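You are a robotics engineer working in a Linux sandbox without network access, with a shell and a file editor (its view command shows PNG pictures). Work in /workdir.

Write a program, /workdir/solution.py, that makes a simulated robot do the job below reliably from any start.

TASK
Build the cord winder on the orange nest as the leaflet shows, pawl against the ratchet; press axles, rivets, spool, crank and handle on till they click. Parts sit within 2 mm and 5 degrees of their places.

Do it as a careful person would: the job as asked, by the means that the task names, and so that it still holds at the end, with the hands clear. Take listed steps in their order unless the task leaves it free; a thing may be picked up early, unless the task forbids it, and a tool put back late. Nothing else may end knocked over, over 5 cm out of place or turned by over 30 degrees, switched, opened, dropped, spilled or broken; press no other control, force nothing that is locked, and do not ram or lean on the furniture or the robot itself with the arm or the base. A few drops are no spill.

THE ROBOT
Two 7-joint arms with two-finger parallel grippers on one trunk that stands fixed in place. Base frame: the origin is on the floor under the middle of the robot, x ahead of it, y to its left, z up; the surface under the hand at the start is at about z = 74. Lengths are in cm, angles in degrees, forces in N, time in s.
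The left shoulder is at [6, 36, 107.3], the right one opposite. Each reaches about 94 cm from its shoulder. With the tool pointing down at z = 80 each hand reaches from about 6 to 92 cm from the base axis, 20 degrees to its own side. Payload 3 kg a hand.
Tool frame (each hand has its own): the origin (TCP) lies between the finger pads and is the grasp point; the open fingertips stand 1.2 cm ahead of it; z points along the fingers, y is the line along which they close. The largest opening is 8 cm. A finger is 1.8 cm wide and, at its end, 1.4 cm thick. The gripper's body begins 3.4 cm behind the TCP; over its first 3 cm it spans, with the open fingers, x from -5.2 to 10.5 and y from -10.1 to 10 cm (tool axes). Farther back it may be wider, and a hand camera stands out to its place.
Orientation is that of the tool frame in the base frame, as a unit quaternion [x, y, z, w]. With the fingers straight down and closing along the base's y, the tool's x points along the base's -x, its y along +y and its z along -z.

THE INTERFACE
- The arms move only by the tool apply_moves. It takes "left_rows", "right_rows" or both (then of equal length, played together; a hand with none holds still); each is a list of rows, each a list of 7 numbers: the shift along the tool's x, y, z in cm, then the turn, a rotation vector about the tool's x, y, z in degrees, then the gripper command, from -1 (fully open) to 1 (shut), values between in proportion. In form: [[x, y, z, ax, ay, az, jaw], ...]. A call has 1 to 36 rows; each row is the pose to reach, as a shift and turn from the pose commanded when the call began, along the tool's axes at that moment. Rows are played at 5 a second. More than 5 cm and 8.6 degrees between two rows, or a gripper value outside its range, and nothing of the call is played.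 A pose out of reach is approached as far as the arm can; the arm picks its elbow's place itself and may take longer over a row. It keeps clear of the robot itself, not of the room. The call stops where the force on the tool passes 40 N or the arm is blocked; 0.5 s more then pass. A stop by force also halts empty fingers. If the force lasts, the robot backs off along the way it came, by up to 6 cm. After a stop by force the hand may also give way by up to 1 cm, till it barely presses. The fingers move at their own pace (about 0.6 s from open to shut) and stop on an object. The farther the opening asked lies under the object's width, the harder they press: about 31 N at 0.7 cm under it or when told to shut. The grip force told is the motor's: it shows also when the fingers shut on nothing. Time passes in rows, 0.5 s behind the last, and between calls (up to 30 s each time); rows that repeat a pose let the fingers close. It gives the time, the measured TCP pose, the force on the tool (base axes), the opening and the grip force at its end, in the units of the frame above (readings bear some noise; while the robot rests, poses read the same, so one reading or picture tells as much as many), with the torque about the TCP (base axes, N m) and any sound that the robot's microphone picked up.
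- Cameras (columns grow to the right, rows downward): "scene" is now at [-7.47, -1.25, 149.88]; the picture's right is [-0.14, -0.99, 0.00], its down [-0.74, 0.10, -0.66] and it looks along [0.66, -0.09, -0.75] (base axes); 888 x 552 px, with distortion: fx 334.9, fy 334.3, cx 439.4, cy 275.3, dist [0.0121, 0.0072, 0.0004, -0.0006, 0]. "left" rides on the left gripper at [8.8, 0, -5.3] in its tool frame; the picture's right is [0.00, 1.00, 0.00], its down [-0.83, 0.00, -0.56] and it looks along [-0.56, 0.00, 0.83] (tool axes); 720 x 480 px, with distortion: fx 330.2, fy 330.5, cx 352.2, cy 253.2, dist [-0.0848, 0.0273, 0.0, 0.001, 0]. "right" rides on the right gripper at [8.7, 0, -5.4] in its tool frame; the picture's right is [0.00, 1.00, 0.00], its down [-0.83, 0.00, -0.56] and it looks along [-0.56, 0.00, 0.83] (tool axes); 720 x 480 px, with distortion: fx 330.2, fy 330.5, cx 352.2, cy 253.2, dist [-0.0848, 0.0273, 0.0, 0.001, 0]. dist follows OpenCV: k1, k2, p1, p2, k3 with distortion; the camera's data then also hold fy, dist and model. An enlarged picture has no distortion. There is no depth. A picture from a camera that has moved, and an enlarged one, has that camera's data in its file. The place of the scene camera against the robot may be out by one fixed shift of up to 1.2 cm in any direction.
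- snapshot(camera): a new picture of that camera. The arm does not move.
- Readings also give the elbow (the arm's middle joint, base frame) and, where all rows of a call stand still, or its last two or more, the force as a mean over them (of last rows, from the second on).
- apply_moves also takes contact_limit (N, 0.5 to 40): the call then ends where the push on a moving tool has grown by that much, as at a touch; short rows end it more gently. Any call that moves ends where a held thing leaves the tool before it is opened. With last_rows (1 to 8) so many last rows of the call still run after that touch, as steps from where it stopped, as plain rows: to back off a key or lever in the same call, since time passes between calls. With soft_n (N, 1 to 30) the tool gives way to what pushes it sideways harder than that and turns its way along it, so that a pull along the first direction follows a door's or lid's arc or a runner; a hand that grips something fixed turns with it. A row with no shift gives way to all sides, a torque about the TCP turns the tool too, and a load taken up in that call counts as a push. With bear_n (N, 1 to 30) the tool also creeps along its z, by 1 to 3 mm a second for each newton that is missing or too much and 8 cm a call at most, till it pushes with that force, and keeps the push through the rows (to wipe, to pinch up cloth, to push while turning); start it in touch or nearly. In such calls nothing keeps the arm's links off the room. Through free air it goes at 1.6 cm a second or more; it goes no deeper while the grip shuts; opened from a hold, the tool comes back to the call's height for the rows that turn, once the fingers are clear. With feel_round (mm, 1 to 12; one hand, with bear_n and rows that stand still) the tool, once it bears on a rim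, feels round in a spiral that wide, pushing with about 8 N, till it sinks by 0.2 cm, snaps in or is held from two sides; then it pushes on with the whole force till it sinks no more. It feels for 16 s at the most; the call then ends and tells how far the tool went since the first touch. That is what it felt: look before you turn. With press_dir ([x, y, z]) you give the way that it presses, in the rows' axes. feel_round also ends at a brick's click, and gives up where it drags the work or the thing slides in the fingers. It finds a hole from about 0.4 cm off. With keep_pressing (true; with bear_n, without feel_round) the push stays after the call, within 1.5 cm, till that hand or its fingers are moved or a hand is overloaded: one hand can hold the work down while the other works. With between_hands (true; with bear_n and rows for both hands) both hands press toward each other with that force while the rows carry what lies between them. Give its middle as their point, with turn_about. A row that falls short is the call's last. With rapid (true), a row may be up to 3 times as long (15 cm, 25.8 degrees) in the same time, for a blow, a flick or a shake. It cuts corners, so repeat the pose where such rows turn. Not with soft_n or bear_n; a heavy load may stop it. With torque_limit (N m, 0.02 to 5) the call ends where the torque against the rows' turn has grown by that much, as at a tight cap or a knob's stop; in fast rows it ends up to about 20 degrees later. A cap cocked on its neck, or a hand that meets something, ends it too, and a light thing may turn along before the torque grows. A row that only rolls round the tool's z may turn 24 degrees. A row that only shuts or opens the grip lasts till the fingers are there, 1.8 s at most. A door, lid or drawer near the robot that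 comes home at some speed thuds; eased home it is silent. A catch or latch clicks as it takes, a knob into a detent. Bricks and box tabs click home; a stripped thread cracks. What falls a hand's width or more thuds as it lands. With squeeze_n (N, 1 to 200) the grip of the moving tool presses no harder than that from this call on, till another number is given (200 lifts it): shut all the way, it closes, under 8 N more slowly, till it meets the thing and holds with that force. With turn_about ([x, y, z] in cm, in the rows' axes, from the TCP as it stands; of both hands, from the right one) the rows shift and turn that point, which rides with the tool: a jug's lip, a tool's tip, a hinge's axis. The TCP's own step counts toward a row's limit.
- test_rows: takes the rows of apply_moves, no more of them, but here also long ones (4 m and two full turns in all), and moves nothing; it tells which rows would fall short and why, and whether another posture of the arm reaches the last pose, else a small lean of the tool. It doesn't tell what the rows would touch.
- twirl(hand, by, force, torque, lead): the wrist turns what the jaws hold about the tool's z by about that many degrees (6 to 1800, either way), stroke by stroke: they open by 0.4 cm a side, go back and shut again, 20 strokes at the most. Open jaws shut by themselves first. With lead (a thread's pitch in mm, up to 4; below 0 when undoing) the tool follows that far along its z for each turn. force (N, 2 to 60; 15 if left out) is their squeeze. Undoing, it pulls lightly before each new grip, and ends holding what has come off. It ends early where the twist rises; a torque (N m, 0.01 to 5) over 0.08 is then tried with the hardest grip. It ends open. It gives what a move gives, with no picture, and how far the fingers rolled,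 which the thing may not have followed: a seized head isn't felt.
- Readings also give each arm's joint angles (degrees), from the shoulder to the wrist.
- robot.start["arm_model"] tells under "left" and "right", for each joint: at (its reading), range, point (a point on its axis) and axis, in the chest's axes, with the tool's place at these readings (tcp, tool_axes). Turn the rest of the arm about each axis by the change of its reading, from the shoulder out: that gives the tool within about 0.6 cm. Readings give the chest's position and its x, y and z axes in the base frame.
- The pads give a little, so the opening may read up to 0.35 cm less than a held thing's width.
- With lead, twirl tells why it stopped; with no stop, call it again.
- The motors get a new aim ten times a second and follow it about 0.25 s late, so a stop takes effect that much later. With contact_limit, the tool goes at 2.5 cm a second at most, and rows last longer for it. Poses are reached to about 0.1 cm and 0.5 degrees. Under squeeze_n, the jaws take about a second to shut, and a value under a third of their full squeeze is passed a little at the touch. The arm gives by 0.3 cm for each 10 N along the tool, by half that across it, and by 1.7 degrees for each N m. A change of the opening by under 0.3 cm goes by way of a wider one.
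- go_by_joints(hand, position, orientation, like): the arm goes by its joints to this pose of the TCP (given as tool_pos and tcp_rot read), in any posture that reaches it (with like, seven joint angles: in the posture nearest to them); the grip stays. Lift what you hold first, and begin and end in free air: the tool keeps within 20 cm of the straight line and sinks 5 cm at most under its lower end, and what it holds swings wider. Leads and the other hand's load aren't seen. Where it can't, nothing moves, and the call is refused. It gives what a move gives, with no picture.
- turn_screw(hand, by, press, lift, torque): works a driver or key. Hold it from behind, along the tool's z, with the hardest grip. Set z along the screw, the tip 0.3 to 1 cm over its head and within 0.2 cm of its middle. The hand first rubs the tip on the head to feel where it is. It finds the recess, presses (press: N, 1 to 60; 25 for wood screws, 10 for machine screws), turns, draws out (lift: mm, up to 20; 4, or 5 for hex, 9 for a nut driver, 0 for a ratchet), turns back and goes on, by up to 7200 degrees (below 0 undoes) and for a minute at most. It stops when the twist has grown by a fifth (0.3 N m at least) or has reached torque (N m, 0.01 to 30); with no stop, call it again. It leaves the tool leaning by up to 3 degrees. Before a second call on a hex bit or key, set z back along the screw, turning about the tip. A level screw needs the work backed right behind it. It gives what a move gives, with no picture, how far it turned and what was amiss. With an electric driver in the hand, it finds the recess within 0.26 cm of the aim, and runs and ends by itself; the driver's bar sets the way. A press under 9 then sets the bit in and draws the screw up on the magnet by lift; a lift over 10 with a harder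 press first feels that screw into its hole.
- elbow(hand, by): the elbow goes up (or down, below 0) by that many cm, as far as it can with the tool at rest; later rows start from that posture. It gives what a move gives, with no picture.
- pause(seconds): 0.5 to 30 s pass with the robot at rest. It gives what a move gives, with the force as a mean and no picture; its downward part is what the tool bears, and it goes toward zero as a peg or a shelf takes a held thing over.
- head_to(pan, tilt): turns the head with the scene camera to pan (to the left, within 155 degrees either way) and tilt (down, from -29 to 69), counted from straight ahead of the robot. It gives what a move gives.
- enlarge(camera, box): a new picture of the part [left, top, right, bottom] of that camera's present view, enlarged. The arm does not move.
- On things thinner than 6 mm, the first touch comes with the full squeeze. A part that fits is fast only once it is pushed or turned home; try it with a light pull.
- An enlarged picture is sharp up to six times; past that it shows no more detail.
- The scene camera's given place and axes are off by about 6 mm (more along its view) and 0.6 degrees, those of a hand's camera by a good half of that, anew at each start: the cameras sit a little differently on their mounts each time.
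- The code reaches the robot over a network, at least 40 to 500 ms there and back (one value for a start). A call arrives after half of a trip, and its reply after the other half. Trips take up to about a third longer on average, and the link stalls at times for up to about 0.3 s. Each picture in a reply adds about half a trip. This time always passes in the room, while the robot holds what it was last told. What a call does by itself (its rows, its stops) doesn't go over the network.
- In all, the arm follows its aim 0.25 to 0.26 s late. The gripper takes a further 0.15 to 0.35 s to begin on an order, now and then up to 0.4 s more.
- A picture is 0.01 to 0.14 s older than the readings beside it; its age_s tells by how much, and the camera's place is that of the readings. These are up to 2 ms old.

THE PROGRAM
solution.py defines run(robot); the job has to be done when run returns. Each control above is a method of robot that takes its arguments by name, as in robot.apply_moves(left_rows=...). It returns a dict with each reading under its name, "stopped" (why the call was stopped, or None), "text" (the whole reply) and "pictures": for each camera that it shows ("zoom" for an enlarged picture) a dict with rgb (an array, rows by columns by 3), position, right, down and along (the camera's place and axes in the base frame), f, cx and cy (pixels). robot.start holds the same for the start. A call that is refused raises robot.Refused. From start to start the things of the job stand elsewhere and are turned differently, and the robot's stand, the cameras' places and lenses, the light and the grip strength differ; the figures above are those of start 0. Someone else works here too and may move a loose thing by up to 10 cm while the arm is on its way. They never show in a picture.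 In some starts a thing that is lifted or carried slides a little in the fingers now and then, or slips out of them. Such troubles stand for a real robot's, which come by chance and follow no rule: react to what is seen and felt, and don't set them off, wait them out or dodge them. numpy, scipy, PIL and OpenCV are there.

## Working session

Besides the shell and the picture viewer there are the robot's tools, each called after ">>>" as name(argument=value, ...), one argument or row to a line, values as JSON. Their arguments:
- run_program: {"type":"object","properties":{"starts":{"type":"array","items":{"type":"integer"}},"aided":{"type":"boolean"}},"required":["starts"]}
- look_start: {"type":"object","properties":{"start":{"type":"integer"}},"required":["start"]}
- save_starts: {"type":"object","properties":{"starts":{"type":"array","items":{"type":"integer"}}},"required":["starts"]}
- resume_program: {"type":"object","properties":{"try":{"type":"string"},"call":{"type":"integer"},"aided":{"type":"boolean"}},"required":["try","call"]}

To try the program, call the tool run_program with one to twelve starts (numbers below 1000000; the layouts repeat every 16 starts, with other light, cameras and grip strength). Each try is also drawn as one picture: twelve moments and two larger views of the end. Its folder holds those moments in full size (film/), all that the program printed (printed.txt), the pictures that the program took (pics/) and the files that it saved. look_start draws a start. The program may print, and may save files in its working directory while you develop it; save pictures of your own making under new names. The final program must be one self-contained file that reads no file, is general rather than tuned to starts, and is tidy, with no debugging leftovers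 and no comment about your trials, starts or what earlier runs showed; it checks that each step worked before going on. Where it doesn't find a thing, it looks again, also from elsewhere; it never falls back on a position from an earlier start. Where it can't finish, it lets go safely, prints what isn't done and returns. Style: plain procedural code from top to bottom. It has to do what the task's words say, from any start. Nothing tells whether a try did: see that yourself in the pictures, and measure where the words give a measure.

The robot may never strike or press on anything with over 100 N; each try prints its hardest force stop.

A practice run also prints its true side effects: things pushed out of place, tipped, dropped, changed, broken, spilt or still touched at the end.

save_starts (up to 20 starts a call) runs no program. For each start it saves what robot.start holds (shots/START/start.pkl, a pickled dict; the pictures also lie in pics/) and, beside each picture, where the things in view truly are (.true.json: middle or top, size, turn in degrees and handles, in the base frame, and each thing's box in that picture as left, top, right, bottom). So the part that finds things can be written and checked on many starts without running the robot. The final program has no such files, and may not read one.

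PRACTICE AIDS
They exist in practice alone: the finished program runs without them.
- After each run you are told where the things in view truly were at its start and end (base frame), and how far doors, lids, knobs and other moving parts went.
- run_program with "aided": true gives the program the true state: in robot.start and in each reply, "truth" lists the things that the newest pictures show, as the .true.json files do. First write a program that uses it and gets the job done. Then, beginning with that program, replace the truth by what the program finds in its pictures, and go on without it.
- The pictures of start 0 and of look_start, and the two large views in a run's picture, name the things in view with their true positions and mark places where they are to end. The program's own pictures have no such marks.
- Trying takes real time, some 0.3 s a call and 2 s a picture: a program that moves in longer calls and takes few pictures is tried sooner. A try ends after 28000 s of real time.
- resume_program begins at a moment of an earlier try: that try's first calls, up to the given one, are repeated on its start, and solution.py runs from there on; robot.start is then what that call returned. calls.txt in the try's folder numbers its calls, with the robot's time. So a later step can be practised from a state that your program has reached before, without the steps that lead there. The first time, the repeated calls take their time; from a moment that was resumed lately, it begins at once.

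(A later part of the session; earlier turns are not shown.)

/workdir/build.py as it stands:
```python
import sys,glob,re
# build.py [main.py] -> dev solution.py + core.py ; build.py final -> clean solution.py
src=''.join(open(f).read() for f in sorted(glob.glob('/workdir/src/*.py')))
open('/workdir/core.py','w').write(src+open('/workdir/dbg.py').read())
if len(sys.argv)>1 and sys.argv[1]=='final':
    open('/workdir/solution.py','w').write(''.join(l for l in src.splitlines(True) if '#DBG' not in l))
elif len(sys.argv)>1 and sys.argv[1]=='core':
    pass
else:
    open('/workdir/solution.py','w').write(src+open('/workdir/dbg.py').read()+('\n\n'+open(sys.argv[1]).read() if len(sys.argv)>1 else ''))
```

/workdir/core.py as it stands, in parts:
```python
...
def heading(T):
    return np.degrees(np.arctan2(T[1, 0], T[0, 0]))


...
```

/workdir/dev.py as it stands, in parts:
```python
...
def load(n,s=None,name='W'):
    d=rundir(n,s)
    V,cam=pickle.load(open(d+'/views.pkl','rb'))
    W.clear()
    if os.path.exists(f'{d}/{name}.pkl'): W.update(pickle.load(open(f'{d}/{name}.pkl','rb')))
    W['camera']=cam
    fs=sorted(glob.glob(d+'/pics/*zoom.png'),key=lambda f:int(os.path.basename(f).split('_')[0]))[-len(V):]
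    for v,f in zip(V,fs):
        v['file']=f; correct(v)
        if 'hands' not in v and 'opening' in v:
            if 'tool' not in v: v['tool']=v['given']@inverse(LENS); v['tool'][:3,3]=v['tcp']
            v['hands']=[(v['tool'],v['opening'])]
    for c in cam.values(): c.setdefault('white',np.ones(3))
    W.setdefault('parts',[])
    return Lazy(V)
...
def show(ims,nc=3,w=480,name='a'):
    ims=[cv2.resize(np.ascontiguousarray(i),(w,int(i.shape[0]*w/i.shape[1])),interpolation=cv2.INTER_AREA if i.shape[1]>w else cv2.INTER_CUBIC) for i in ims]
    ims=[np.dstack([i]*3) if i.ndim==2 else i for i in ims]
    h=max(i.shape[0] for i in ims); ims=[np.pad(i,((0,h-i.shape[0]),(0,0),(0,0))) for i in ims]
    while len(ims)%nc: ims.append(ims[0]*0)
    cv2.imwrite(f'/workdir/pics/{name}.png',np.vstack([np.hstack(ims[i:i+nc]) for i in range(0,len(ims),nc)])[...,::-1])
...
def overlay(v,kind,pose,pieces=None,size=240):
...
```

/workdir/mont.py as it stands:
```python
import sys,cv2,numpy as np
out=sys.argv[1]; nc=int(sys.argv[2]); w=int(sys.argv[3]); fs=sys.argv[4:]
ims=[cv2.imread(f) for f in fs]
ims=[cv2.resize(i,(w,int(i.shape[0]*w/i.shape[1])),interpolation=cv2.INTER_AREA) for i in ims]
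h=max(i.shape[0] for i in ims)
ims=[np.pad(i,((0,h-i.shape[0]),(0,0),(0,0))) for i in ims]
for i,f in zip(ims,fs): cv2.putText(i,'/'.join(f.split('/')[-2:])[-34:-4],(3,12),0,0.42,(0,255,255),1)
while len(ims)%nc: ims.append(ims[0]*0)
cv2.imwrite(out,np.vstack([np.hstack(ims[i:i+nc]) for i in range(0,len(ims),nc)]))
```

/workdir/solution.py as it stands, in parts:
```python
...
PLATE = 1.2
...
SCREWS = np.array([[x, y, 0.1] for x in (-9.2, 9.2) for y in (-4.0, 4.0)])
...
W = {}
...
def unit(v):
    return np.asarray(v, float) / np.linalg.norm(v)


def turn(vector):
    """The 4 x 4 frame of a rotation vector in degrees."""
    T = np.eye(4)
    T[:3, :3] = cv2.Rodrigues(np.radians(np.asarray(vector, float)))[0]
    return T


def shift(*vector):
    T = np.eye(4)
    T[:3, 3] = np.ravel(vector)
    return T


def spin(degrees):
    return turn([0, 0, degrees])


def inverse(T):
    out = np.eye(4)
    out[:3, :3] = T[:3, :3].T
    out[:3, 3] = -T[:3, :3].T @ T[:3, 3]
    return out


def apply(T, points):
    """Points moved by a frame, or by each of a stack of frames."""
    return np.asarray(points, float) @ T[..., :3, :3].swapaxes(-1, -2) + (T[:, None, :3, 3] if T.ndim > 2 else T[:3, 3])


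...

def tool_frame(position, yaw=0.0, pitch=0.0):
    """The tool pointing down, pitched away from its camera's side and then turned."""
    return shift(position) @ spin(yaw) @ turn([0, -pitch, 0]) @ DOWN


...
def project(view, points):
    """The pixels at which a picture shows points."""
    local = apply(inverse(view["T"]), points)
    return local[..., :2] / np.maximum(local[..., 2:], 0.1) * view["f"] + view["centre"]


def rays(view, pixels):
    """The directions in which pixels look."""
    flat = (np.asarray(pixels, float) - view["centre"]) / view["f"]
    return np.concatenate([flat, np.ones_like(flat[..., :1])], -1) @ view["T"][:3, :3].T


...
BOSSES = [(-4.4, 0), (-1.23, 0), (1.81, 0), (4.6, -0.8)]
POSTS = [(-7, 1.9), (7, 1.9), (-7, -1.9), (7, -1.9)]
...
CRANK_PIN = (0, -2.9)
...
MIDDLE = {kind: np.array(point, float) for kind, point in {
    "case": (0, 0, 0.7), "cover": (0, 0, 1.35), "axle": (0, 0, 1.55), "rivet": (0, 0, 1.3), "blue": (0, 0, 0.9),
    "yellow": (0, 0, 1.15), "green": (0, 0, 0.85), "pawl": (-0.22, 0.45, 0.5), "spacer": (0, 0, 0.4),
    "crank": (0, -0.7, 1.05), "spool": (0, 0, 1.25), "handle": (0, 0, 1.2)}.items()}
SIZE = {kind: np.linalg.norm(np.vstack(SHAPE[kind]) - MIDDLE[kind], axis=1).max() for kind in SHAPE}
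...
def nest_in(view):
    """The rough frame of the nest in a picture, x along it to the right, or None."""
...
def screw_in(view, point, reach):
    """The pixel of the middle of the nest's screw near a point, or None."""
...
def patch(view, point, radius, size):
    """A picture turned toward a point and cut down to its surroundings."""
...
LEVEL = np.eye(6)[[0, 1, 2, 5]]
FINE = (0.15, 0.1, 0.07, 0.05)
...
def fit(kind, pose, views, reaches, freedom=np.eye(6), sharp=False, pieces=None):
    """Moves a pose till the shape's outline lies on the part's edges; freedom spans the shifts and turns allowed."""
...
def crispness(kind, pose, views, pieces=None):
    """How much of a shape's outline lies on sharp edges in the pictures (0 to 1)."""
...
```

```bash
cd /workdir && cat > endchk.py <<'EOF'
"""Measures the finished winder in the last three pictures of a run: endchk.py NNN"""
from dev import *
import sys
core.log=lambda *a:None
ims=[]
for d in sorted(glob.glob(f'/workdir/runs/{int(sys.argv[1]):03d}_start*')):
    fs=sorted(glob.glob(d+'/pics/*zoom.png'),key=lambda f:int(os.path.basename(f).split('_')[0]))[-3:]
    V=[]
    for f in fs:
        z=json.load(open(f[:-4]+'.json')); g=shift(z['position']); g[:3,:3]=Rotation.from_matrix(np.c_[z['right'],z['down'],z['along']]).as_matrix()
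        V.append(dict(given=g,T=g,rgb=cv2.imread(f)[...,::-1].copy(),f=z['f'],centre=np.array([z['cx'],z['cy']])))
    W.clear(); W.update(table=74.0,parts=[])
    # nest: point that the three views look at
    A=sum(np.eye(3)-np.outer(r,r) for r in [unit(rays(v,np.array(v['rgb'].shape[1::-1])/2)) for v in V])
    b=sum((np.eye(3)-np.outer(r,r))@v['T'][:3,3] for v,r in [(v,unit(rays(v,np.array(v['rgb'].shape[1::-1])/2))) for v in V])
    top=min(V,key=lambda v:v['T'][2,2]); c=np.linalg.solve(A,b)
    W['table']=c[2]-2.5-PLATE
    nest=nest_in(top)
    if nest is None: nest=shift(c-[0,0,2.5])@spin(-90)
    nest=shift(nest[:3,3])@spin(-90)
    def take(x):
        for v in V: v['T']=shift(x[:3]*0)@v['given']@shift(x[:3])@turn(x[3:6])
        return shift(x[6:9])@nest@spin(x[9])
    x=np.zeros(10)
    for reach in (2.0,0.4,0.4):
        S=apply(take(x),SCREWS); sg=[(v,k,screw_in(v,S[k],reach)) for v in V for k in range(4)]; sg=[s for s in sg if s[2] is not None]
        res=lambda x:np.r_[np.ravel([(project(v,apply(take(x),SCREWS)[k])-p)*25/v['f'] for v,k,p in sg])/0.015,x[:6]/0.5,x[9]/0.5]
        x=least_squares(res,x,loss='soft_l1',f_scale=2).x
    N=take(x); W['nest']=N
    def edgefit(kind,pose,freedom,reaches=(0.3,0.2)+FINE):
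        P=[]
        for v in V:
            r=SIZE[kind]+0.9; p=patch(v,apply(pose,MIDDLE[kind]),r,int(2*r/0.02)); sh=p['rgb'].shape[:2]
            p.update(like=np.zeros(sh,np.float32),free=np.float32(p['seen']),smooth=cv2.GaussianBlur(np.sqrt(np.float32(p['rgb'])),(0,0),0.8*p['grain'])); P.append(p)
        out=fit(kind,pose,P,reaches,freedom,True); return out,crispness(kind,out,P),P
    core.concealed=lambda view,points:np.zeros(len(points),bool)
    riv=[edgefit('rivet',N@shift(*at,2.7),LEVEL)[0] for at in POSTS]
    R=np.array([apply(inverse(N),r[:3,3]) for r in riv]); mid=R.mean(0); Pn=np.array(POSTS)
    yaw=np.degrees(np.sum(Pn[:,0]*(R-mid)[:,1]-Pn[:,1]*(R-mid)[:,0])/np.sum(Pn**2))
    C=N@shift(mid[0],mid[1],0)@spin(yaw)
    sp,_,Ps=edgefit('spool',C@shift(*BOSSES[2],3.85),LEVEL)
    hs=[edgefit('handle',C@shift(*BOSSES[0],3.85)@spin(a)@shift(*CRANK_PIN,1.6),LEVEL) for a in (-8,-4,0,4,8)]
    h,sc,Ph=max(hs,key=lambda e:e[1])
    ho=apply(inverse(C),h[:3,3])-[*BOSSES[0],3.85]
    print(d[-3:],'screws',len(sg),'case',np.round(mid[:2],2),round(yaw,1),'rivet dz',np.round(R[:,2]-2.7,2),'spool',np.round(apply(inverse(C),sp[:3,3])-[*BOSSES[2],3.85],2),
          'handle r %.2f dz %.2f crank %.1f deg (crisp %.2f)'%(np.hypot(*ho[:2]),ho[2]-1.6,np.degrees(np.arctan2(ho[0],-ho[1])),sc),flush=True)
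    for p in Ph:
        p['like']=p['like']; ims.append(overlay(p,'handle',h,size=160)[0])
show(ims,9,160,'d')
EOF
python3 build.py core && timeout 300 python3 endchk.py 33; cmp solution.py final_v1.py && echo same
```

```text
128 screws 6 case [-0.   -0.01] -0.2 rivet dz [-0.01 -0.01 -0.   -0.01] spool [-0.05 -0.   -0.01] handle r 2.91 dz -0.07 crank -0.2 deg (crisp 0.92)
129 screws 8 case [0.02 0.06] -1.0 rivet dz [-0.    0.    0.04  0.01] spool [-0.03 -0.02 -0.  ] handle r 2.86 dz -0.03 crank -2.4 deg (crisp 0.94)
130 screws 8 case [0.02 0.  ] 0.0 rivet dz [0.01 0.02 0.   0.14] spool [-0.05 -0.02 -0.01] handle r 2.85 dz -0.01 crank 0.7 deg (crisp 0.96)
131 screws 7 case [ 0.03 -0.02] 0.2 rivet dz [-0.   -0.   -0.01 -0.  ] spool [ 0.   -0.03  0.  ] handle r 2.92 dz -0.08 crank -1.3 deg (crisp 0.95)
132 screws 8 case [0.03 0.04] -0.0 rivet dz [-0.01 -0.01  0.02 -0.01] spool [-0.02 -0.01 -0.01] handle r 2.86 dz -0.01 crank -2.9 deg (crisp 0.96)
133 screws 8 case [-0.02  0.03] -0.5 rivet dz [-0.01  0.06  0.01 -0.02] spool [-0.04 -0.04 -0.02] handle r 2.94 dz -0.06 crank -1.0 deg (crisp 0.97)
same
```

>>> run_program(
  starts=[134,135,136,137,138,139],
  aided=false,
)

```text
start 134: the program ran to its end; ended at 2706 s after 1507 calls; force stops 1, the hardest at 40 N; side effects: none; picture: runs/034_start134/film.png
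truly, at the start (base frame, cm): white gear case middle [72.1, -7.9, 75.7], turned 91.0 degrees; clear gear cover middle [81.4, -20.1, 75.3], turned -82.0 degrees; blue drive gear middle [55.4, -24.6, 75.8], turned 19.0 degrees; green idler gear middle [54.4, -38.9, 74.6], turned 74.0 degrees; yellow ratchet gear middle [63.1, -13.1, 77.0], turned -23.0 degrees; long black pawl middle [51.2, 24.5, 74.7], turned -52.0 degrees; brass spacer middle [62.6, 26.2, 74.4], turned 56.0 degrees; brass spacer middle [72.0, 15.7, 75.6], turned 99.0 degrees; steel axle middle [84.4, -6.6, 75.7], turned -101.0 degrees; steel axle middle [76.9, 12.3, 75.7], turned -107.0 degrees; steel axle middle [55.2, -7.7, 75.7], turned -16.0 degrees; steel axle middle [60.5, -20.5, 74.9], turned 27.0 degrees; black push rivet middle [82.5, -3.2, 74.9], turned -104.0 degrees; black push rivet middle [56.8, 10.0, 74.9], turned 20.0 degrees; black push rivet middle [80.7, 12.0, 74.9], turned 71.0 degrees; black push rivet middle [72.7, 24.2, 74.9], turned -21.0 degrees
truly, at the end (base frame, cm): white gear case middle [63.9, -8.5, 76.9], turned -90.0 degrees; clear gear cover middle [63.9, -8.5, 77.6], turned -90.0 degrees; blue drive gear middle [63.9, -4.1, 78.2], turned 42.0 degrees; green idler gear middle [63.9, -7.3, 77.0], turned 119.0 degrees; yellow ratchet gear middle [63.9, -10.3, 78.2], turned -91.0 degrees; long black pawl middle [64.0, -12.7, 77.0], turned -90.0 degrees; brass spacer middle [63.1, -13.1, 78.1], turned 9.0 degrees; brass spacer middle [63.9, -7.3, 78.1], turned 56.0 degrees; steel axle middle [63.9, -10.3, 77.3], turned -68.0 degrees; steel axle middle [63.2, -13.1, 77.3], turned -167.0 degrees; steel axle middle [63.9, -4.1, 77.3], turned -1.0 degrees; steel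 axle middle [63.9, -7.3, 77.3], turned 0.0 degrees; black push rivet middle [65.9, -15.5, 78.8], turned -103.0 degrees; black push rivet middle [65.8, -1.5, 78.9], turned -88.0 degrees; black push rivet middle [62.0, -1.5, 78.9], turned 86.0 degrees; black push rivet middle [62.1, -15.5, 78.8], turned 26.0 degrees
Fitted the case, 0.5 mm from its place.
Fitted the axle, 1.1 mm from its place.
Fitted the axle, 1.0 mm from its place.
Fitted the axle, 0.6 mm from its place.
Fitted the axle, 0.7 mm from its place.
Fitted the blue, 0.9 mm from its place.
Fitted the yellow, 0.6 mm from its place.
Fitted the pawl, 1.2 mm from its place.
Fitted the green, 0.3 mm from its place.
Fitted the spacer, 0.5 mm from its place.
Fitted the spacer, 0.4 mm from its place.
Fitted the cover, 0.7 mm from its place.
Fitted the rivet, 0.4 mm from its place.
Fitted the rivet, 0.7 mm from its place.
Fitted the rivet, 0.6 mm from its place.
Fitted the rivet, 0.4 mm from its place.
Fitted the crank, 0.5 mm from its place.
Fitted the spool, 0.3 mm from its place.
Fitted the handle, 0.3 mm from its place.
The cord winder is built.

start 135: the program ran to its end; ended at 2652 s after 1736 calls; force stops 0; side effects: none; picture: runs/034_start135/film.png
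truly, at the start (base frame, cm): white gear case middle [76.5, 8.7, 75.7], turned -87.0 degrees; clear gear cover middle [74.4, -22.1, 75.3], turned -99.0 degrees; blue drive gear middle [57.8, -39.1, 77.0], turned -48.0 degrees; green idler gear middle [59.2, -13.8, 75.8], turned -84.0 degrees; yellow ratchet gear middle [58.8, -6.6, 77.0], turned -3.0 degrees; long black pawl middle [61.2, 25.8, 74.7], turned 95.0 degrees; brass spacer middle [44.5, 21.4, 74.4], turned 139.0 degrees; brass spacer middle [57.3, 13.4, 75.6], turned 8.0 degrees; steel axle middle [76.6, 27.1, 75.7], turned 76.0 degrees; steel axle middle [48.1, -6.4, 75.7], turned 24.0 degrees; steel axle middle [72.2, 10.8, 74.9], turned 95.0 degrees; steel axle middle [59.0, 2.3, 75.7], turned -72.0 degrees; black push rivet middle [63.2, 4.2, 74.9], turned -37.0 degrees; black push rivet middle [52.4, -3.6, 74.9], turned 107.0 degrees; black push rivet middle [48.7, -13.9, 74.9], turned 68.0 degrees; black push rivet middle [65.3, -5.2, 74.9], turned 110.0 degrees
truly, at the end (base frame, cm): white gear case middle [59.0, -8.4, 76.9], turned -90.0 degrees; clear gear cover middle [59.0, -8.4, 77.6], turned -90.0 degrees; blue drive gear middle [59.0, -4.0, 78.2], turned -16.0 degrees; green idler gear middle [59.0, -7.2, 77.0], turned -34.0 degrees; yellow ratchet gear middle [59.0, -10.2, 78.2], turned 90.0 degrees; long black pawl middle [59.0, -12.6, 77.0], turned -89.0 degrees; brass spacer middle [58.2, -13.0, 78.1], turned 87.0 degrees; brass spacer middle [59.0, -7.2, 78.1], turned 8.0 degrees; steel axle middle [58.2, -13.0, 77.3], turned 32.0 degrees; steel axle middle [59.0, -7.2, 77.3], turned 10.0 degrees; steel axle middle [59.0, -10.2, 77.3], turned 58.0 degrees; steel axle middle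 [59.0, -4.0, 77.3], turned -57.0 degrees; black push rivet middle [57.1, -15.4, 78.9], turned -63.0 degrees; black push rivet middle [57.1, -1.4, 78.9], turned 62.0 degrees; black push rivet middle [60.9, -15.4, 78.9], turned 48.0 degrees; black push rivet middle [60.9, -1.4, 78.9], turned -161.0 degrees
Fitted the case, 0.7 mm from its place.
Fitted the axle, 1.0 mm from its place.
Fitted the axle, 1.3 mm from its place.
While fitting the axle: the axle slipped out of the fingers.
Fitted the axle, 0.5 mm from its place.
Fitted the axle, 0.6 mm from its place.
Fitted the blue, 0.7 mm from its place.
Fitted the yellow, 0.6 mm from its place.
Fitted the pawl, 1.1 mm from its place.
Fitted the green, 0.4 mm from its place.
Fitted the spacer, 0.6 mm from its place.
While fitting the spacer: the spacer slipped out of the fingers.
Fitted the spacer, 0.7 mm from its place.
Fitted the cover, 0.6 mm from its place.
Fitted the rivet, 1.5 mm from its place.
Fitted the rivet, 0.4 mm from its place.
Fitted the rivet, 1.2 mm from its place.
Fitted the rivet, 0.7 mm from its place.
Fitted the crank, 0.4 mm from its place.
Fitted the spool, 0.4 mm from its place.
Fitted the handle, 0.3 mm from its place.
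The cord winder is built.

start 136: the program ran to its end; ended at 2909 s after 1714 calls; force stops 0; side effects: none; picture: runs/034_start136/film.png
truly, at the start (base frame, cm): white gear case middle [81.0, 6.5, 75.7], turned -90.0 degrees; clear gear cover middle [80.9, -13.3, 75.3], turned -97.0 degrees; blue drive gear middle [61.3, -5.5, 77.0], turned -45.0 degrees; green idler gear middle [85.4, -39.7, 74.6], turned -20.0 degrees; yellow ratchet gear middle [73.4, -11.6, 75.8], turned 4.0 degrees; long black pawl middle [69.0, 16.8, 75.9], turned -56.0 degrees; brass spacer middle [82.1, 26.7, 74.4], turned -179.0 degrees; brass spacer middle [57.0, 7.4, 74.4], turned -120.0 degrees; steel axle middle [51.5, 7.2, 75.7], turned -155.0 degrees; steel axle middle [64.4, -15.3, 74.8], turned -134.0 degrees; steel axle middle [86.6, 22.4, 75.7], turned 109.0 degrees; steel axle middle [50.5, -12.4, 75.7], turned -142.0 degrees; black push rivet middle [69.8, 7.2, 74.9], turned 12.0 degrees; black push rivet middle [76.3, 23.7, 74.9], turned -39.0 degrees; black push rivet middle [50.2, 1.7, 74.9], turned -25.0 degrees; black push rivet middle [60.0, 29.5, 74.9], turned 53.0 degrees
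truly, at the end (base frame, cm): white gear case middle [64.0, -3.4, 76.9], turned -90.0 degrees; clear gear cover middle [64.0, -3.4, 77.6], turned -90.0 degrees; blue drive gear middle [63.9, 1.0, 78.2], turned -30.0 degrees; green idler gear middle [64.0, -2.2, 77.0], turned 61.0 degrees; yellow ratchet gear middle [64.0, -5.2, 78.2], turned 90.0 degrees; long black pawl middle [64.0, -7.6, 77.0], turned -89.0 degrees; brass spacer middle [63.1, -8.0, 78.1], turned 165.0 degrees; brass spacer middle [64.0, -2.2, 78.1], turned -136.0 degrees; steel axle middle [64.0, 1.0, 77.3], turned -167.0 degrees; steel axle middle [64.0, -2.2, 77.3], turned -150.0 degrees; steel axle middle [63.2, -8.0, 77.3], turned 40.0 degrees; steel axle middle [64.0, -5.2, 77.3], turned -144.0 degrees; black push rivet middle [65.9, 3.6, 78.9], turned 42.0 degrees; black push rivet middle [62.1, 3.6, 78.8], turned -86.0 degrees; black push rivet middle [65.9, -10.4, 78.9], turned -55.0 degrees; black push rivet middle [62.1, -10.4, 78.8], turned 95.0 degrees
Fitted the case, 0.3 mm from its place.
Fitted the axle, 0.7 mm from its place.
Fitted the axle, 1.4 mm from its place.
Fitted the axle, 0.7 mm from its place.
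Fitted the axle, 1.2 mm from its place.
Fitted the blue, 1.1 mm from its place.
Fitted the yellow, 0.4 mm from its place.
While fitting the pawl: the pawl slipped out of the fingers.
Fitted the pawl, 1.4 mm from its place.
Fitted the green, 0.3 mm from its place.
Fitted the spacer, 1.4 mm from its place.
Fitted the spacer, 1.6 mm from its place.
Fitted the cover, 0.3 mm from its place.
Fitted the rivet, 1.0 mm from its place.
Fitted the rivet, 0.9 mm from its place.
Fitted the rivet, 1.0 mm from its place.
Fitted the rivet, 0.5 mm from its place.
Fitted the crank, 0.8 mm from its place.
Fitted the spool, 0.1 mm from its place.
While fitting the handle: the handle slipped out of the fingers.
Fitted the handle, 0.2 mm from its place.
The cord winder is built.

start 137: the program ran to its end; ended at 3434 s after 1960 calls; force stops 0; side effects: none; picture: runs/034_start137/film.png
truly, at the start (base frame, cm): white gear case middle [81.0, 1.5, 75.7], turned -90.0 degrees; clear gear cover middle [80.2, -16.2, 75.3], turned -88.0 degrees; blue drive gear middle [68.3, -22.3, 77.0], turned -88.0 degrees; green idler gear middle [53.1, -23.1, 74.6], turned -80.0 degrees; yellow ratchet gear middle [64.9, -4.0, 77.0], turned 78.0 degrees; long black pawl middle [67.9, 13.1, 75.9], turned 170.0 degrees; brass spacer middle [69.9, -10.2, 74.4], turned -130.0 degrees; brass spacer middle [73.9, -5.2, 74.4], turned -148.0 degrees; steel axle middle [77.3, 14.8, 75.7], turned 91.0 degrees; steel axle middle [43.0, 6.7, 75.7], turned 41.0 degrees; steel axle middle [67.4, 3.2, 74.4], turned 0.0 degrees; steel axle middle [73.8, -8.4, 75.7], turned 128.0 degrees; black push rivet middle [55.6, 27.4, 74.9], turned 152.0 degrees; black push rivet middle [52.1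, 12.4, 74.9], turned 114.0 degrees; black push rivet middle [61.0, 2.2, 74.9], turned -166.0 degrees; black push rivet middle [79.8, 18.1, 74.9], turned -100.0 degrees
truly, at the end (base frame, cm): white gear case middle [64.0, -8.4, 76.9], turned -90.0 degrees; clear gear cover middle [64.0, -8.4, 77.6], turned -90.0 degrees; blue drive gear middle [64.0, -4.0, 78.3], turned -86.0 degrees; green idler gear middle [64.0, -7.2, 77.0], turned -103.0 degrees; yellow ratchet gear middle [64.0, -10.2, 78.2], turned 89.0 degrees; long black pawl middle [64.0, -12.6, 77.0], turned -89.0 degrees; brass spacer middle [64.0, -7.2, 78.1], turned -10.0 degrees; brass spacer middle [63.2, -13.0, 78.1], turned 135.0 degrees; steel axle middle [63.2, -13.0, 77.3], turned 61.0 degrees; steel axle middle [64.0, -7.2, 77.3], turned -120.0 degrees; steel axle middle [64.0, -4.0, 77.3], turned 160.0 degrees; black push rivet middle [62.1, -15.4, 78.8], turned 2.0 degrees; black push rivet middle [65.9, -1.4, 78.8], turned 99.0 degrees; black push rivet middle [65.9, -15.4, 78.8], turned -167.0 degrees; black push rivet middle [62.1, -1.4, 78.8], turned -86.0 degrees; spool of red cord middle [64.0, -10.2, 80.2], turned -131.0 degrees
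Fitted the case, 0.5 mm from its place.
Fitted the axle, 1.0 mm from its place.
Fitted the axle, 1.0 mm from its place.
Fitted the axle, 0.9 mm from its place.
Fitted the axle, 0.5 mm from its place.
Fitted the blue, 0.3 mm from its place.
Fitted the yellow, 0.6 mm from its place.
Fitted the pawl, 1.2 mm from its place.
Fitted the green, 0.3 mm from its place.
Fitted the spacer, 0.8 mm from its place.
Fitted the spacer, 0.9 mm from its place.
Fitted the cover, 1.2 mm from its place.
Fitted the rivet, 0.7 mm from its place.
Fitted the rivet, 0.9 mm from its place.
Fitted the rivet, 0.9 mm from its place.
Fitted the rivet, 0.6 mm from its place.
Fitted the crank, 0.9 mm from its place.
Fitted the spool, 0.3 mm from its place.
Fitted the handle, 1.0 mm from its place.
The cord winder is built.

start 138: the program ran to its end; ended at 2806 s after 1847 calls; force stops 0; side effects: none; picture: runs/034_start138/film.png
truly, at the start (base frame, cm): white gear case middle [80.9, 12.0, 75.7], turned -90.0 degrees; clear gear cover middle [79.8, -12.4, 75.3], turned 81.0 degrees; blue drive gear middle [69.4, -33.0, 75.8], turned 54.0 degrees; green idler gear middle [69.7, 7.7, 75.3], turned -80.0 degrees; yellow ratchet gear middle [64.5, -3.6, 77.0], turned -31.0 degrees; long black pawl middle [49.0, 15.9, 74.7], turned 169.0 degrees; brass spacer middle [63.1, 4.1, 75.6], turned 136.0 degrees; brass spacer middle [74.2, 7.7, 74.4], turned 117.0 degrees; steel axle middle [53.9, 8.9, 75.7], turned -173.0 degrees; steel axle middle [75.3, 35.5, 75.7], turned 60.0 degrees; steel axle middle [51.4, -0.2, 75.7], turned -152.0 degrees; steel axle middle [63.0, 14.1, 75.7], turned -150.0 degrees; black push rivet middle [55.6, 18.7, 74.9], turned 69.0 degrees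; black push rivet middle [76.3, 18.1, 74.6], turned 94.0 degrees; black push rivet middle [56.2, -2.6, 74.9], turned -2.0 degrees; black push rivet middle [76.4, 28.3, 74.9], turned -162.0 degrees
truly, at the end (base frame, cm): white gear case middle [64.0, 1.6, 76.9], turned -90.0 degrees; clear gear cover middle [64.0, 1.6, 77.6], turned -90.0 degrees; blue drive gear middle [64.0, 5.9, 78.2], turned 87.0 degrees; green idler gear middle [64.0, 2.8, 77.0], turned -116.0 degrees; yellow ratchet gear middle [64.0, -0.3, 78.2], turned -92.0 degrees; long black pawl middle [64.0, -2.6, 77.0], turned -89.0 degrees; brass spacer middle [63.2, -3.0, 78.1], turned 103.0 degrees; brass spacer middle [64.0, 2.7, 78.1], turned 65.0 degrees; steel axle middle [64.0, 2.8, 77.3], turned 170.0 degrees; steel axle middle [63.2, -3.0, 77.3], turned 59.0 degrees; steel axle middle [64.0, -0.2, 77.3], turned -152.0 degrees; steel axle middle [64.0, 6.0, 77.3], turned 178.0 degrees; black push rivet middle [65.9, 8.6, 78.9], turned -7.0 degrees; black push rivet middle [62.1, 8.6, 78.8], turned 103.0 degrees; black push rivet middle [65.9, -5.4, 78.8], turned -104.0 degrees; black push rivet middle [62.1, -5.4, 78.9], turned 152.0 degrees
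Fitted the case, 0.8 mm from its place.
Fitted the axle, 0.9 mm from its place.
Fitted the axle, 1.0 mm from its place.
Fitted the axle, 0.4 mm from its place.
Fitted the axle, 1.0 mm from its place.
Fitted the blue, 1.5 mm from its place.
Fitted the yellow, 0.5 mm from its place.
Fitted the pawl, 1.2 mm from its place.
Fitted the green, 1.5 mm from its place.
Fitted the spacer, 0.5 mm from its place.
Fitted the spacer, 0.3 mm from its place.
While fitting the cover: the cover slipped out of the fingers.
Fitted the cover, 1.4 mm from its place.
Fitted the rivet, 1.5 mm from its place.
Fitted the rivet, 0.8 mm from its place.
Fitted the rivet, 1.7 mm from its place.
Fitted the rivet, 0.7 mm from its place.
Fitted the crank, 0.7 mm from its place.
Fitted the spool, 0.4 mm from its place.
Fitted the handle, 1.0 mm from its place.
The cord winder is built.

start 139: the program ran to its end; ended at 2365 s after 1622 calls; force stops 0; side effects: none; picture: runs/034_start139/film.png
truly, at the start (base frame, cm): white gear case middle [85.6, -0.4, 75.7], turned -75.0 degrees; clear gear cover middle [85.0, -18.9, 75.3], turned -101.0 degrees; blue drive gear middle [67.2, -45.2, 75.8], turned -163.0 degrees; green idler gear middle [66.4, -29.3, 75.8], turned -161.0 degrees; yellow ratchet gear middle [73.2, -33.7, 77.0], turned 36.0 degrees; long black pawl middle [84.1, 25.3, 74.7], turned 49.0 degrees; brass spacer middle [88.4, 15.3, 74.4], turned -68.0 degrees; brass spacer middle [56.4, 18.2, 74.4], turned 24.0 degrees; steel axle middle [76.3, -5.0, 74.4], turned -69.0 degrees; steel axle middle [53.5, -1.7, 75.7], turned 127.0 degrees; steel axle middle [61.8, -1.2, 74.4], turned 109.0 degrees; steel axle middle [53.9, 22.2, 75.7], turned -41.0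 degrees; black push rivet middle [70.2, 25.5, 74.9], turned 128.0 degrees; black push rivet middle [61.6, -6.9, 74.9], turned 118.0 degrees; black push rivet middle [72.9, -19.9, 74.9], turned -78.0 degrees; black push rivet middle [59.2, 9.9, 74.9], turned 179.0 degrees
truly, at the end (base frame, cm): white gear case middle [69.0, -8.5, 76.9], turned -89.0 degrees; clear gear cover middle [69.0, -8.4, 77.6], turned -89.0 degrees; blue drive gear middle [68.9, -4.0, 78.2], turned -87.0 degrees; green idler gear middle [68.9, -7.2, 77.0], turned -129.0 degrees; yellow ratchet gear middle [69.0, -10.2, 78.2], turned 90.0 degrees; long black pawl middle [69.0, -12.6, 77.1], turned -88.0 degrees; brass spacer middle [68.2, -13.1, 78.1], turned -37.0 degrees; brass spacer middle [68.9, -7.2, 78.1], turned -17.0 degrees; steel axle middle [68.9, -4.1, 77.3], turned -75.0 degrees; steel axle middle [69.0, -10.3, 77.3], turned 110.0 degrees; steel axle middle [68.9, -7.3, 77.3], turned 92.0 degrees; steel axle middle [68.2, -13.1, 77.3], turned -79.0 degrees; black push rivet middle [67.2, -15.5, 78.9], turned 40.0 degrees; black push rivet middle [70.7, -1.5, 78.8], turned 178.0 degrees; black push rivet middle [71.0, -15.5, 78.9], turned -92.0 degrees; black push rivet middle [66.9, -1.5, 78.9], turned -150.0 degrees
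Fitted the case, 0.6 mm from its place.
Fitted the axle, 1.6 mm from its place.
Fitted the axle, 0.7 mm from its place.
Fitted the axle, 0.5 mm from its place.
Fitted the axle, 0.8 mm from its place.
Fitted the blue, 0.4 mm from its place.
Fitted the yellow, 0.4 mm from its place.
Fitted the pawl, 0.9 mm from its place.
Fitted the green, 0.9 mm from its place.
Fitted the spacer, 0.8 mm from its place.
Fitted the spacer, 0.6 mm from its place.
Fitted the cover, 0.7 mm from its place.
Fitted the rivet, 1.8 mm from its place.
Fitted the rivet, 0.6 mm from its place.
Fitted the rivet, 0.4 mm from its place.
Fitted the rivet, 0.5 mm from its place.
Fitted the crank, 1.3 mm from its place.
Fitted the spool, 0.7 mm from its place.
Fitted the handle, 0.9 mm from its place.
The cord winder is built.
```

```bash
cd /workdir && timeout 300 python3 endchk.py 34; timeout 120 python3 mont.py pics/a.png 3 520 $(for s in 134 135 136 137 138 139; do ls runs/034_start$s/pics/*zoom.png | sort -t/ -k4 -n | tail -1; done); head -5 runs/034_start134/calls.txt; grep -n -i "stop\|force" runs/034_start134/calls.txt | head
```

```text
134 screws 7 case [ 0.03 -0.07] 0.4 rivet dz [-0.    0.   -0.   -0.01] spool [-0.02 -0.03 -0.03] handle r 2.88 dz -0.02 crank -2.7 deg (crisp 0.97)
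135 screws 7 case [-0.07  0.  ] -0.1 rivet dz [ 0.   -0.01  0.04  0.  ] spool [-0.02  0.02 -0.03] handle r 2.88 dz -0.06 crank -1.6 deg (crisp 0.95)
136 screws 7 case [-0.05 -0.03] -0.1 rivet dz [-0.02 -0.01 -0.01 -0.01] spool [-0.03 -0.01 -0.02] handle r 2.85 dz -0.02 crank -0.9 deg (crisp 0.96)
137 screws 8 case [-0.07 -0.  ] -0.1 rivet dz [-0.02 -0.01 -0.01 -0.01] spool [-0.01  0.01 -0.01] handle r 2.92 dz -0.03 crank -2.3 deg (crisp 0.95)
138 screws 8 case [-0.05 -0.01] -0.2 rivet dz [-0.02 -0.01 -0.01  0.01] spool [ 0.01  0.02 -0.02] handle r 2.89 dz -0.05 crank -0.4 deg (crisp 0.96)
139 screws 8 case [ 0.02 -0.04] 0.8 rivet dz [-0.01  0.02  0.01  0.01] spool [-0.07  0.04 -0.02] handle r 2.93 dz -0.06 crank -4.8 deg (crisp 0.95)
1 1.9 s go_by_joints
2 3.6 s go_by_joints
3 4.0 s enlarge
4 6.6 s go_by_joints
5 8.5 s go_by_joints
```

View /workdir/pics/a.png

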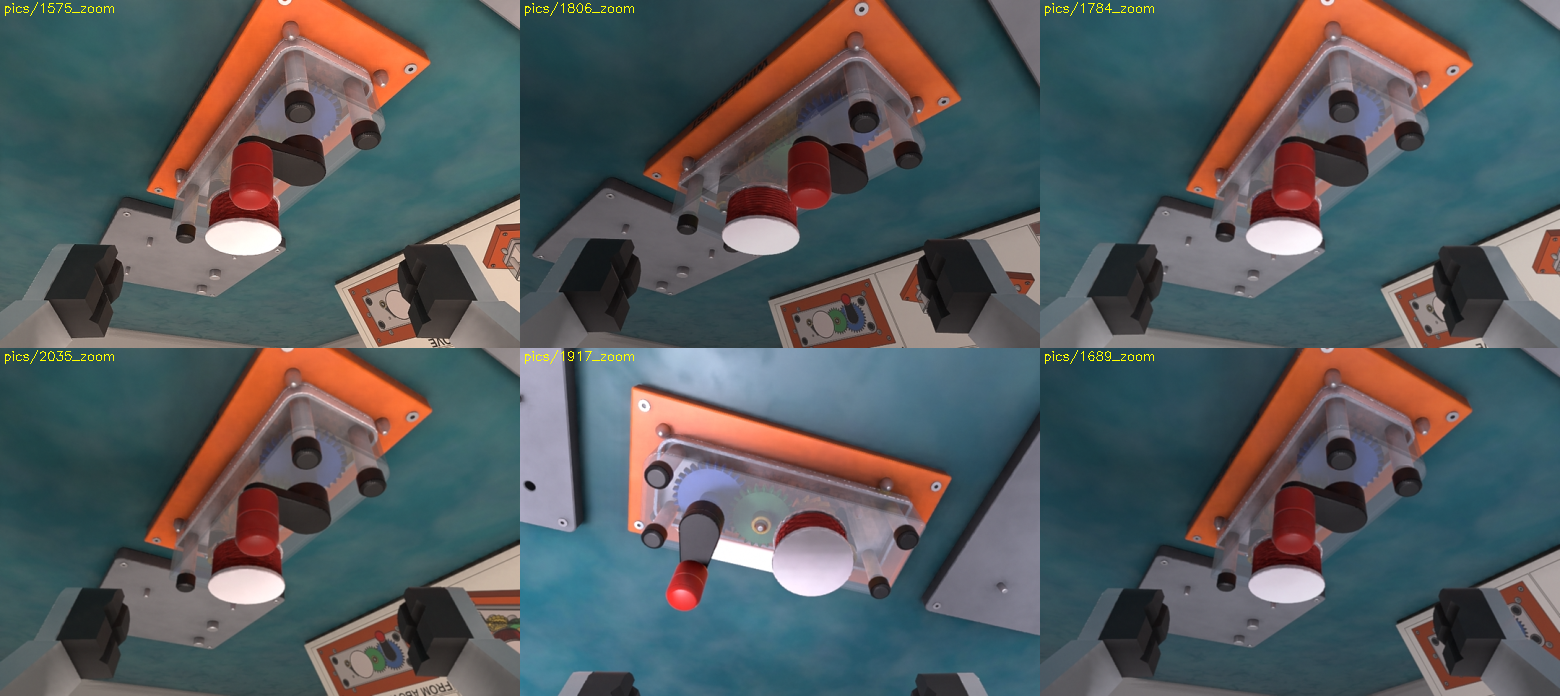

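View /workdir/runs/034_start139/film.png

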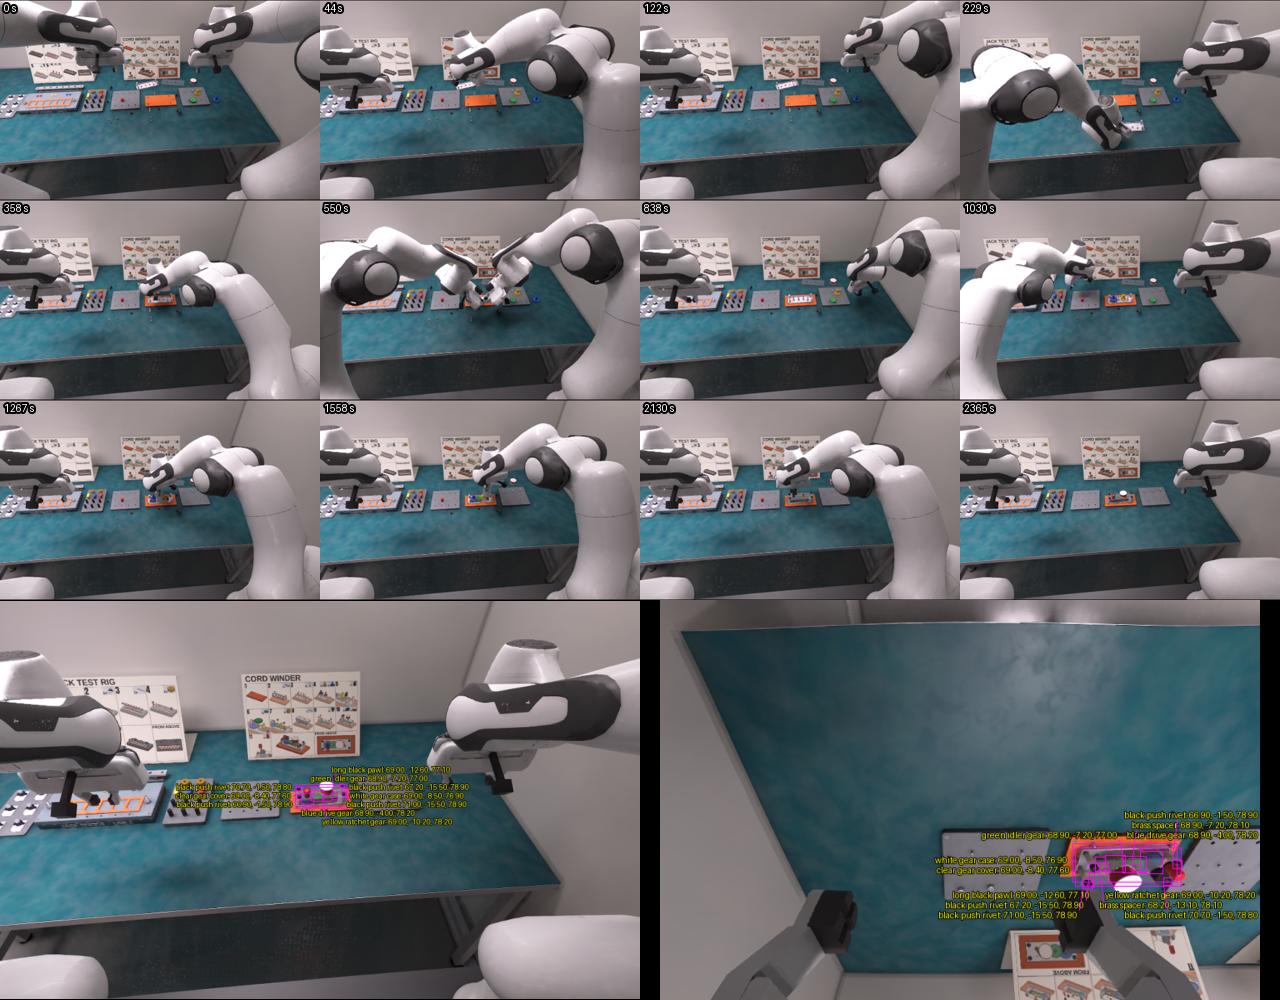

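```bash
cd /workdir && cat > crankchk.py <<'EOF'
"""Crank direction in each of the last sets of nest views: crankchk.py NNN ..."""
from dev import *
import sys
core.log=lambda *a:None
core.concealed=lambda view,points:np.zeros(len(points),bool)
def loadv(f):
    z=json.load(open(f[:-4]+'.json')); g=shift(z['position']); g[:3,:3]=Rotation.from_matrix(np.c_[z['right'],z['down'],z['along']]).as_matrix()
    return dict(given=g,T=g,file=f,f=z['f'],centre=np.array([z['cx'],z['cy']]))
def measure_set(V):
    for v in V: v['rgb']=cv2.imread(v['file'])[...,::-1].copy()
    W.clear(); W.update(table=74.0,parts=[])
    rs=[unit(rays(v,np.array(v['rgb'].shape[1::-1])/2)) for v in V]
    c=np.linalg.solve(sum(np.eye(3)-np.outer(r,r) for r in rs),sum((np.eye(3)-np.outer(r,r))@v['T'][:3,3] for v,r in zip(V,rs)))
    top=min(V,key=lambda v:v['T'][2,2]); W['table']=c[2]-2.5-PLATE
    nest=nest_in(top)
    if nest is None: nest=shift(c-[0,0,2.5])
    nest=shift(nest[:3,3])@spin(-90)
    def take(x):
        for v in V: v['T']=v['given']@shift(x[:3])@turn(x[3:6])
        return shift(x[6:9])@nest@spin(x[9])
    x=np.zeros(10)
    for reach in (2.0,0.4,0.4):
        S=apply(take(x),SCREWS); sg=[(v,k,screw_in(v,S[k],reach)) for v in V for k in range(4)]; sg=[s for s in sg if s[2] is not None]
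        res=lambda x:np.r_[np.ravel([(project(v,apply(take(x),SCREWS)[k])-p)*25/v['f'] for v,k,p in sg])/0.015,x[:6]/0.5,x[9]/0.5]
        x=least_squares(res,x,loss='soft_l1',f_scale=2).x
    N=take(x)
    def edgefit(kind,pose,freedom,reaches=(0.3,0.2)+FINE,pieces=None):
        P=[]
        for v in V:
            r=SIZE[kind]+0.9; p=patch(v,apply(pose,MIDDLE[kind]),r,int(2*r/0.02)); sh=p['rgb'].shape[:2]
            p.update(like=np.zeros(sh,np.float32),free=np.float32(p['seen']),smooth=cv2.GaussianBlur(np.sqrt(np.float32(p['rgb'])),(0,0),0.8*p['grain'])); P.append(p)
        out=fit(kind,pose,P,reaches,freedom,True,pieces); return out,crispness(kind,out,P,pieces),P
    R=np.array([apply(inverse(N),edgefit('rivet',N@shift(*at,2.7),LEVEL)[0][:3,3]) for at in POSTS]); mid=R.mean(0); Pn=np.array(POSTS)
    yaw=np.degrees(np.sum(Pn[:,0]*(R-mid)[:,1]-Pn[:,1]*(R-mid)[:,0])/np.sum(Pn**2))
    C=N@shift(mid[0],mid[1],0)@spin(yaw); seat=C@shift(*BOSSES[0],3.85)
    cr,sc,P=max((edgefit('crank',seat@spin(a),LEVEL) for a in (-5,0,5)),key=lambda e:e[1]); o=inverse(seat)@cr
    h,sh,_=max((edgefit('handle',seat@spin(a)@shift(*CRANK_PIN,1.6),LEVEL) for a in (-5,0,5)),key=lambda e:e[1]); ho=apply(inverse(seat),h[:3,3])
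    pin=apply(o,(*CRANK_PIN,2))
    return 'case %4.1f yaw %4.1f pin %4.1f hub %5.2f (%.2f)'%(yaw,heading(o),np.degrees(np.arctan2(pin[0],-pin[1])),o[0,3],sc)+(' handle %4.1f'%np.degrees(np.arctan2(ho[0],-ho[1])) if sh>0.8 else '')
for n in sys.argv[1:]:
  for d in sorted(glob.glob(f'/workdir/runs/{int(n):03d}_start*')):
    A=[loadv(f) for f in sorted(glob.glob(d+'/pics/*zoom.png'),key=lambda f:int(os.path.basename(f).split('_')[0]))[-70:]]
    st=[v['given'][:3,3] for v in A[-3:]]
    at=lambda v:[k for k in range(3) if np.linalg.norm(v['given'][:3,3]-st[k])<0.8]
    sets=[];i=len(A)
    while i>=3:
        if sorted(sum((at(v) for v in A[i-3:i]),[]))==[0,1,2]: sets.append(A[i-3:i]); i-=3
        else: i-=1
    print(d[-3:],' | '.join(measure_set(V) for V in sets[:3][::-1]),flush=True)
EOF
timeout 500 python3 crankchk.py 33 34
```

```text
128 case -0.2 yaw  0.4 pin -1.0 hub -0.07 (0.92) | case -0.2 yaw -0.2 pin -0.9 hub -0.04 (0.91) | case -0.2 yaw -0.6 pin -0.9 hub -0.02 (0.71) handle -0.1
129 case -1.0 yaw  0.4 pin -0.9 hub -0.06 (0.93) | case -1.0 yaw  0.5 pin -0.6 hub -0.05 (0.92) | case -1.0 yaw  3.2 pin  1.2 hub -0.10 (0.74) handle -2.4
130 case  0.4 yaw  0.2 pin  0.7 hub  0.03 (0.94) | case  0.4 yaw -0.2 pin  0.3 hub  0.02 (0.94) | case  0.0 yaw -0.9 pin -0.8 hub  0.00 (0.78) handle  0.6
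131 case  0.5 yaw  0.2 pin -0.6 hub -0.04 (0.94) | case  0.5 yaw  0.0 pin -0.6 hub -0.03 (0.93) | case  0.2 yaw  3.0 pin  2.6 hub -0.02 (0.74) handle -1.2
132 case -0.1 yaw -0.9 pin -1.6 hub -0.04 (0.95) | case  0.0 yaw -0.4 pin -1.2 hub -0.04 (0.94) | case -0.0 yaw -2.4 pin -2.9 hub -0.03 (0.78) handle -2.7
133 case -0.4 yaw  0.4 pin -0.4 hub -0.04 (0.96) | case -0.4 yaw  0.3 pin -0.2 hub -0.02 (0.95) | case -0.5 yaw  4.3 pin  3.1 hub -0.05 (0.76) handle -0.9
134 case  0.5 yaw -0.6 pin -1.2 hub -0.03 (0.94) | case  0.4 yaw -0.5 pin -1.1 hub -0.03 (0.95) | case  0.4 yaw -3.4 pin -3.6 hub -0.02 (0.77) handle -2.6
135 case -0.1 yaw -0.3 pin -0.6 hub -0.02 (0.94) | case -0.1 yaw -0.2 pin -0.6 hub -0.02 (0.94) | case -0.1 yaw -1.9 pin -2.4 hub -0.03 (0.74) handle -1.6
136 case -0.2 yaw -0.9 pin -0.6 hub  0.01 (0.94) | case -0.2 yaw -0.4 pin -0.1 hub  0.01 (0.94) | case -0.1 yaw -1.0 pin -1.2 hub -0.01 (0.77) handle -1.0
137 case -0.2 yaw -0.7 pin -0.9 hub -0.01 (0.91) | case -0.2 yaw -0.7 pin -1.0 hub -0.01 (0.92) | case -0.1 yaw  1.9 pin  1.1 hub -0.04 (0.75) handle -2.3
138 case -0.3 yaw  1.1 pin -0.1 hub -0.06 (0.93) | case -0.2 yaw  0.5 pin -0.4 hub -0.05 (0.94) | case -0.2 yaw -1.6 pin -1.5 hub  0.01 (0.76) handle -0.4
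139 case  0.9 yaw -0.5 pin -2.5 hub -0.10 (0.92) | case  0.8 yaw -1.1 pin -2.7 hub -0.08 (0.93) | case  0.8 yaw -4.3 pin -5.3 hub -0.06 (0.75) handle -4.8
```

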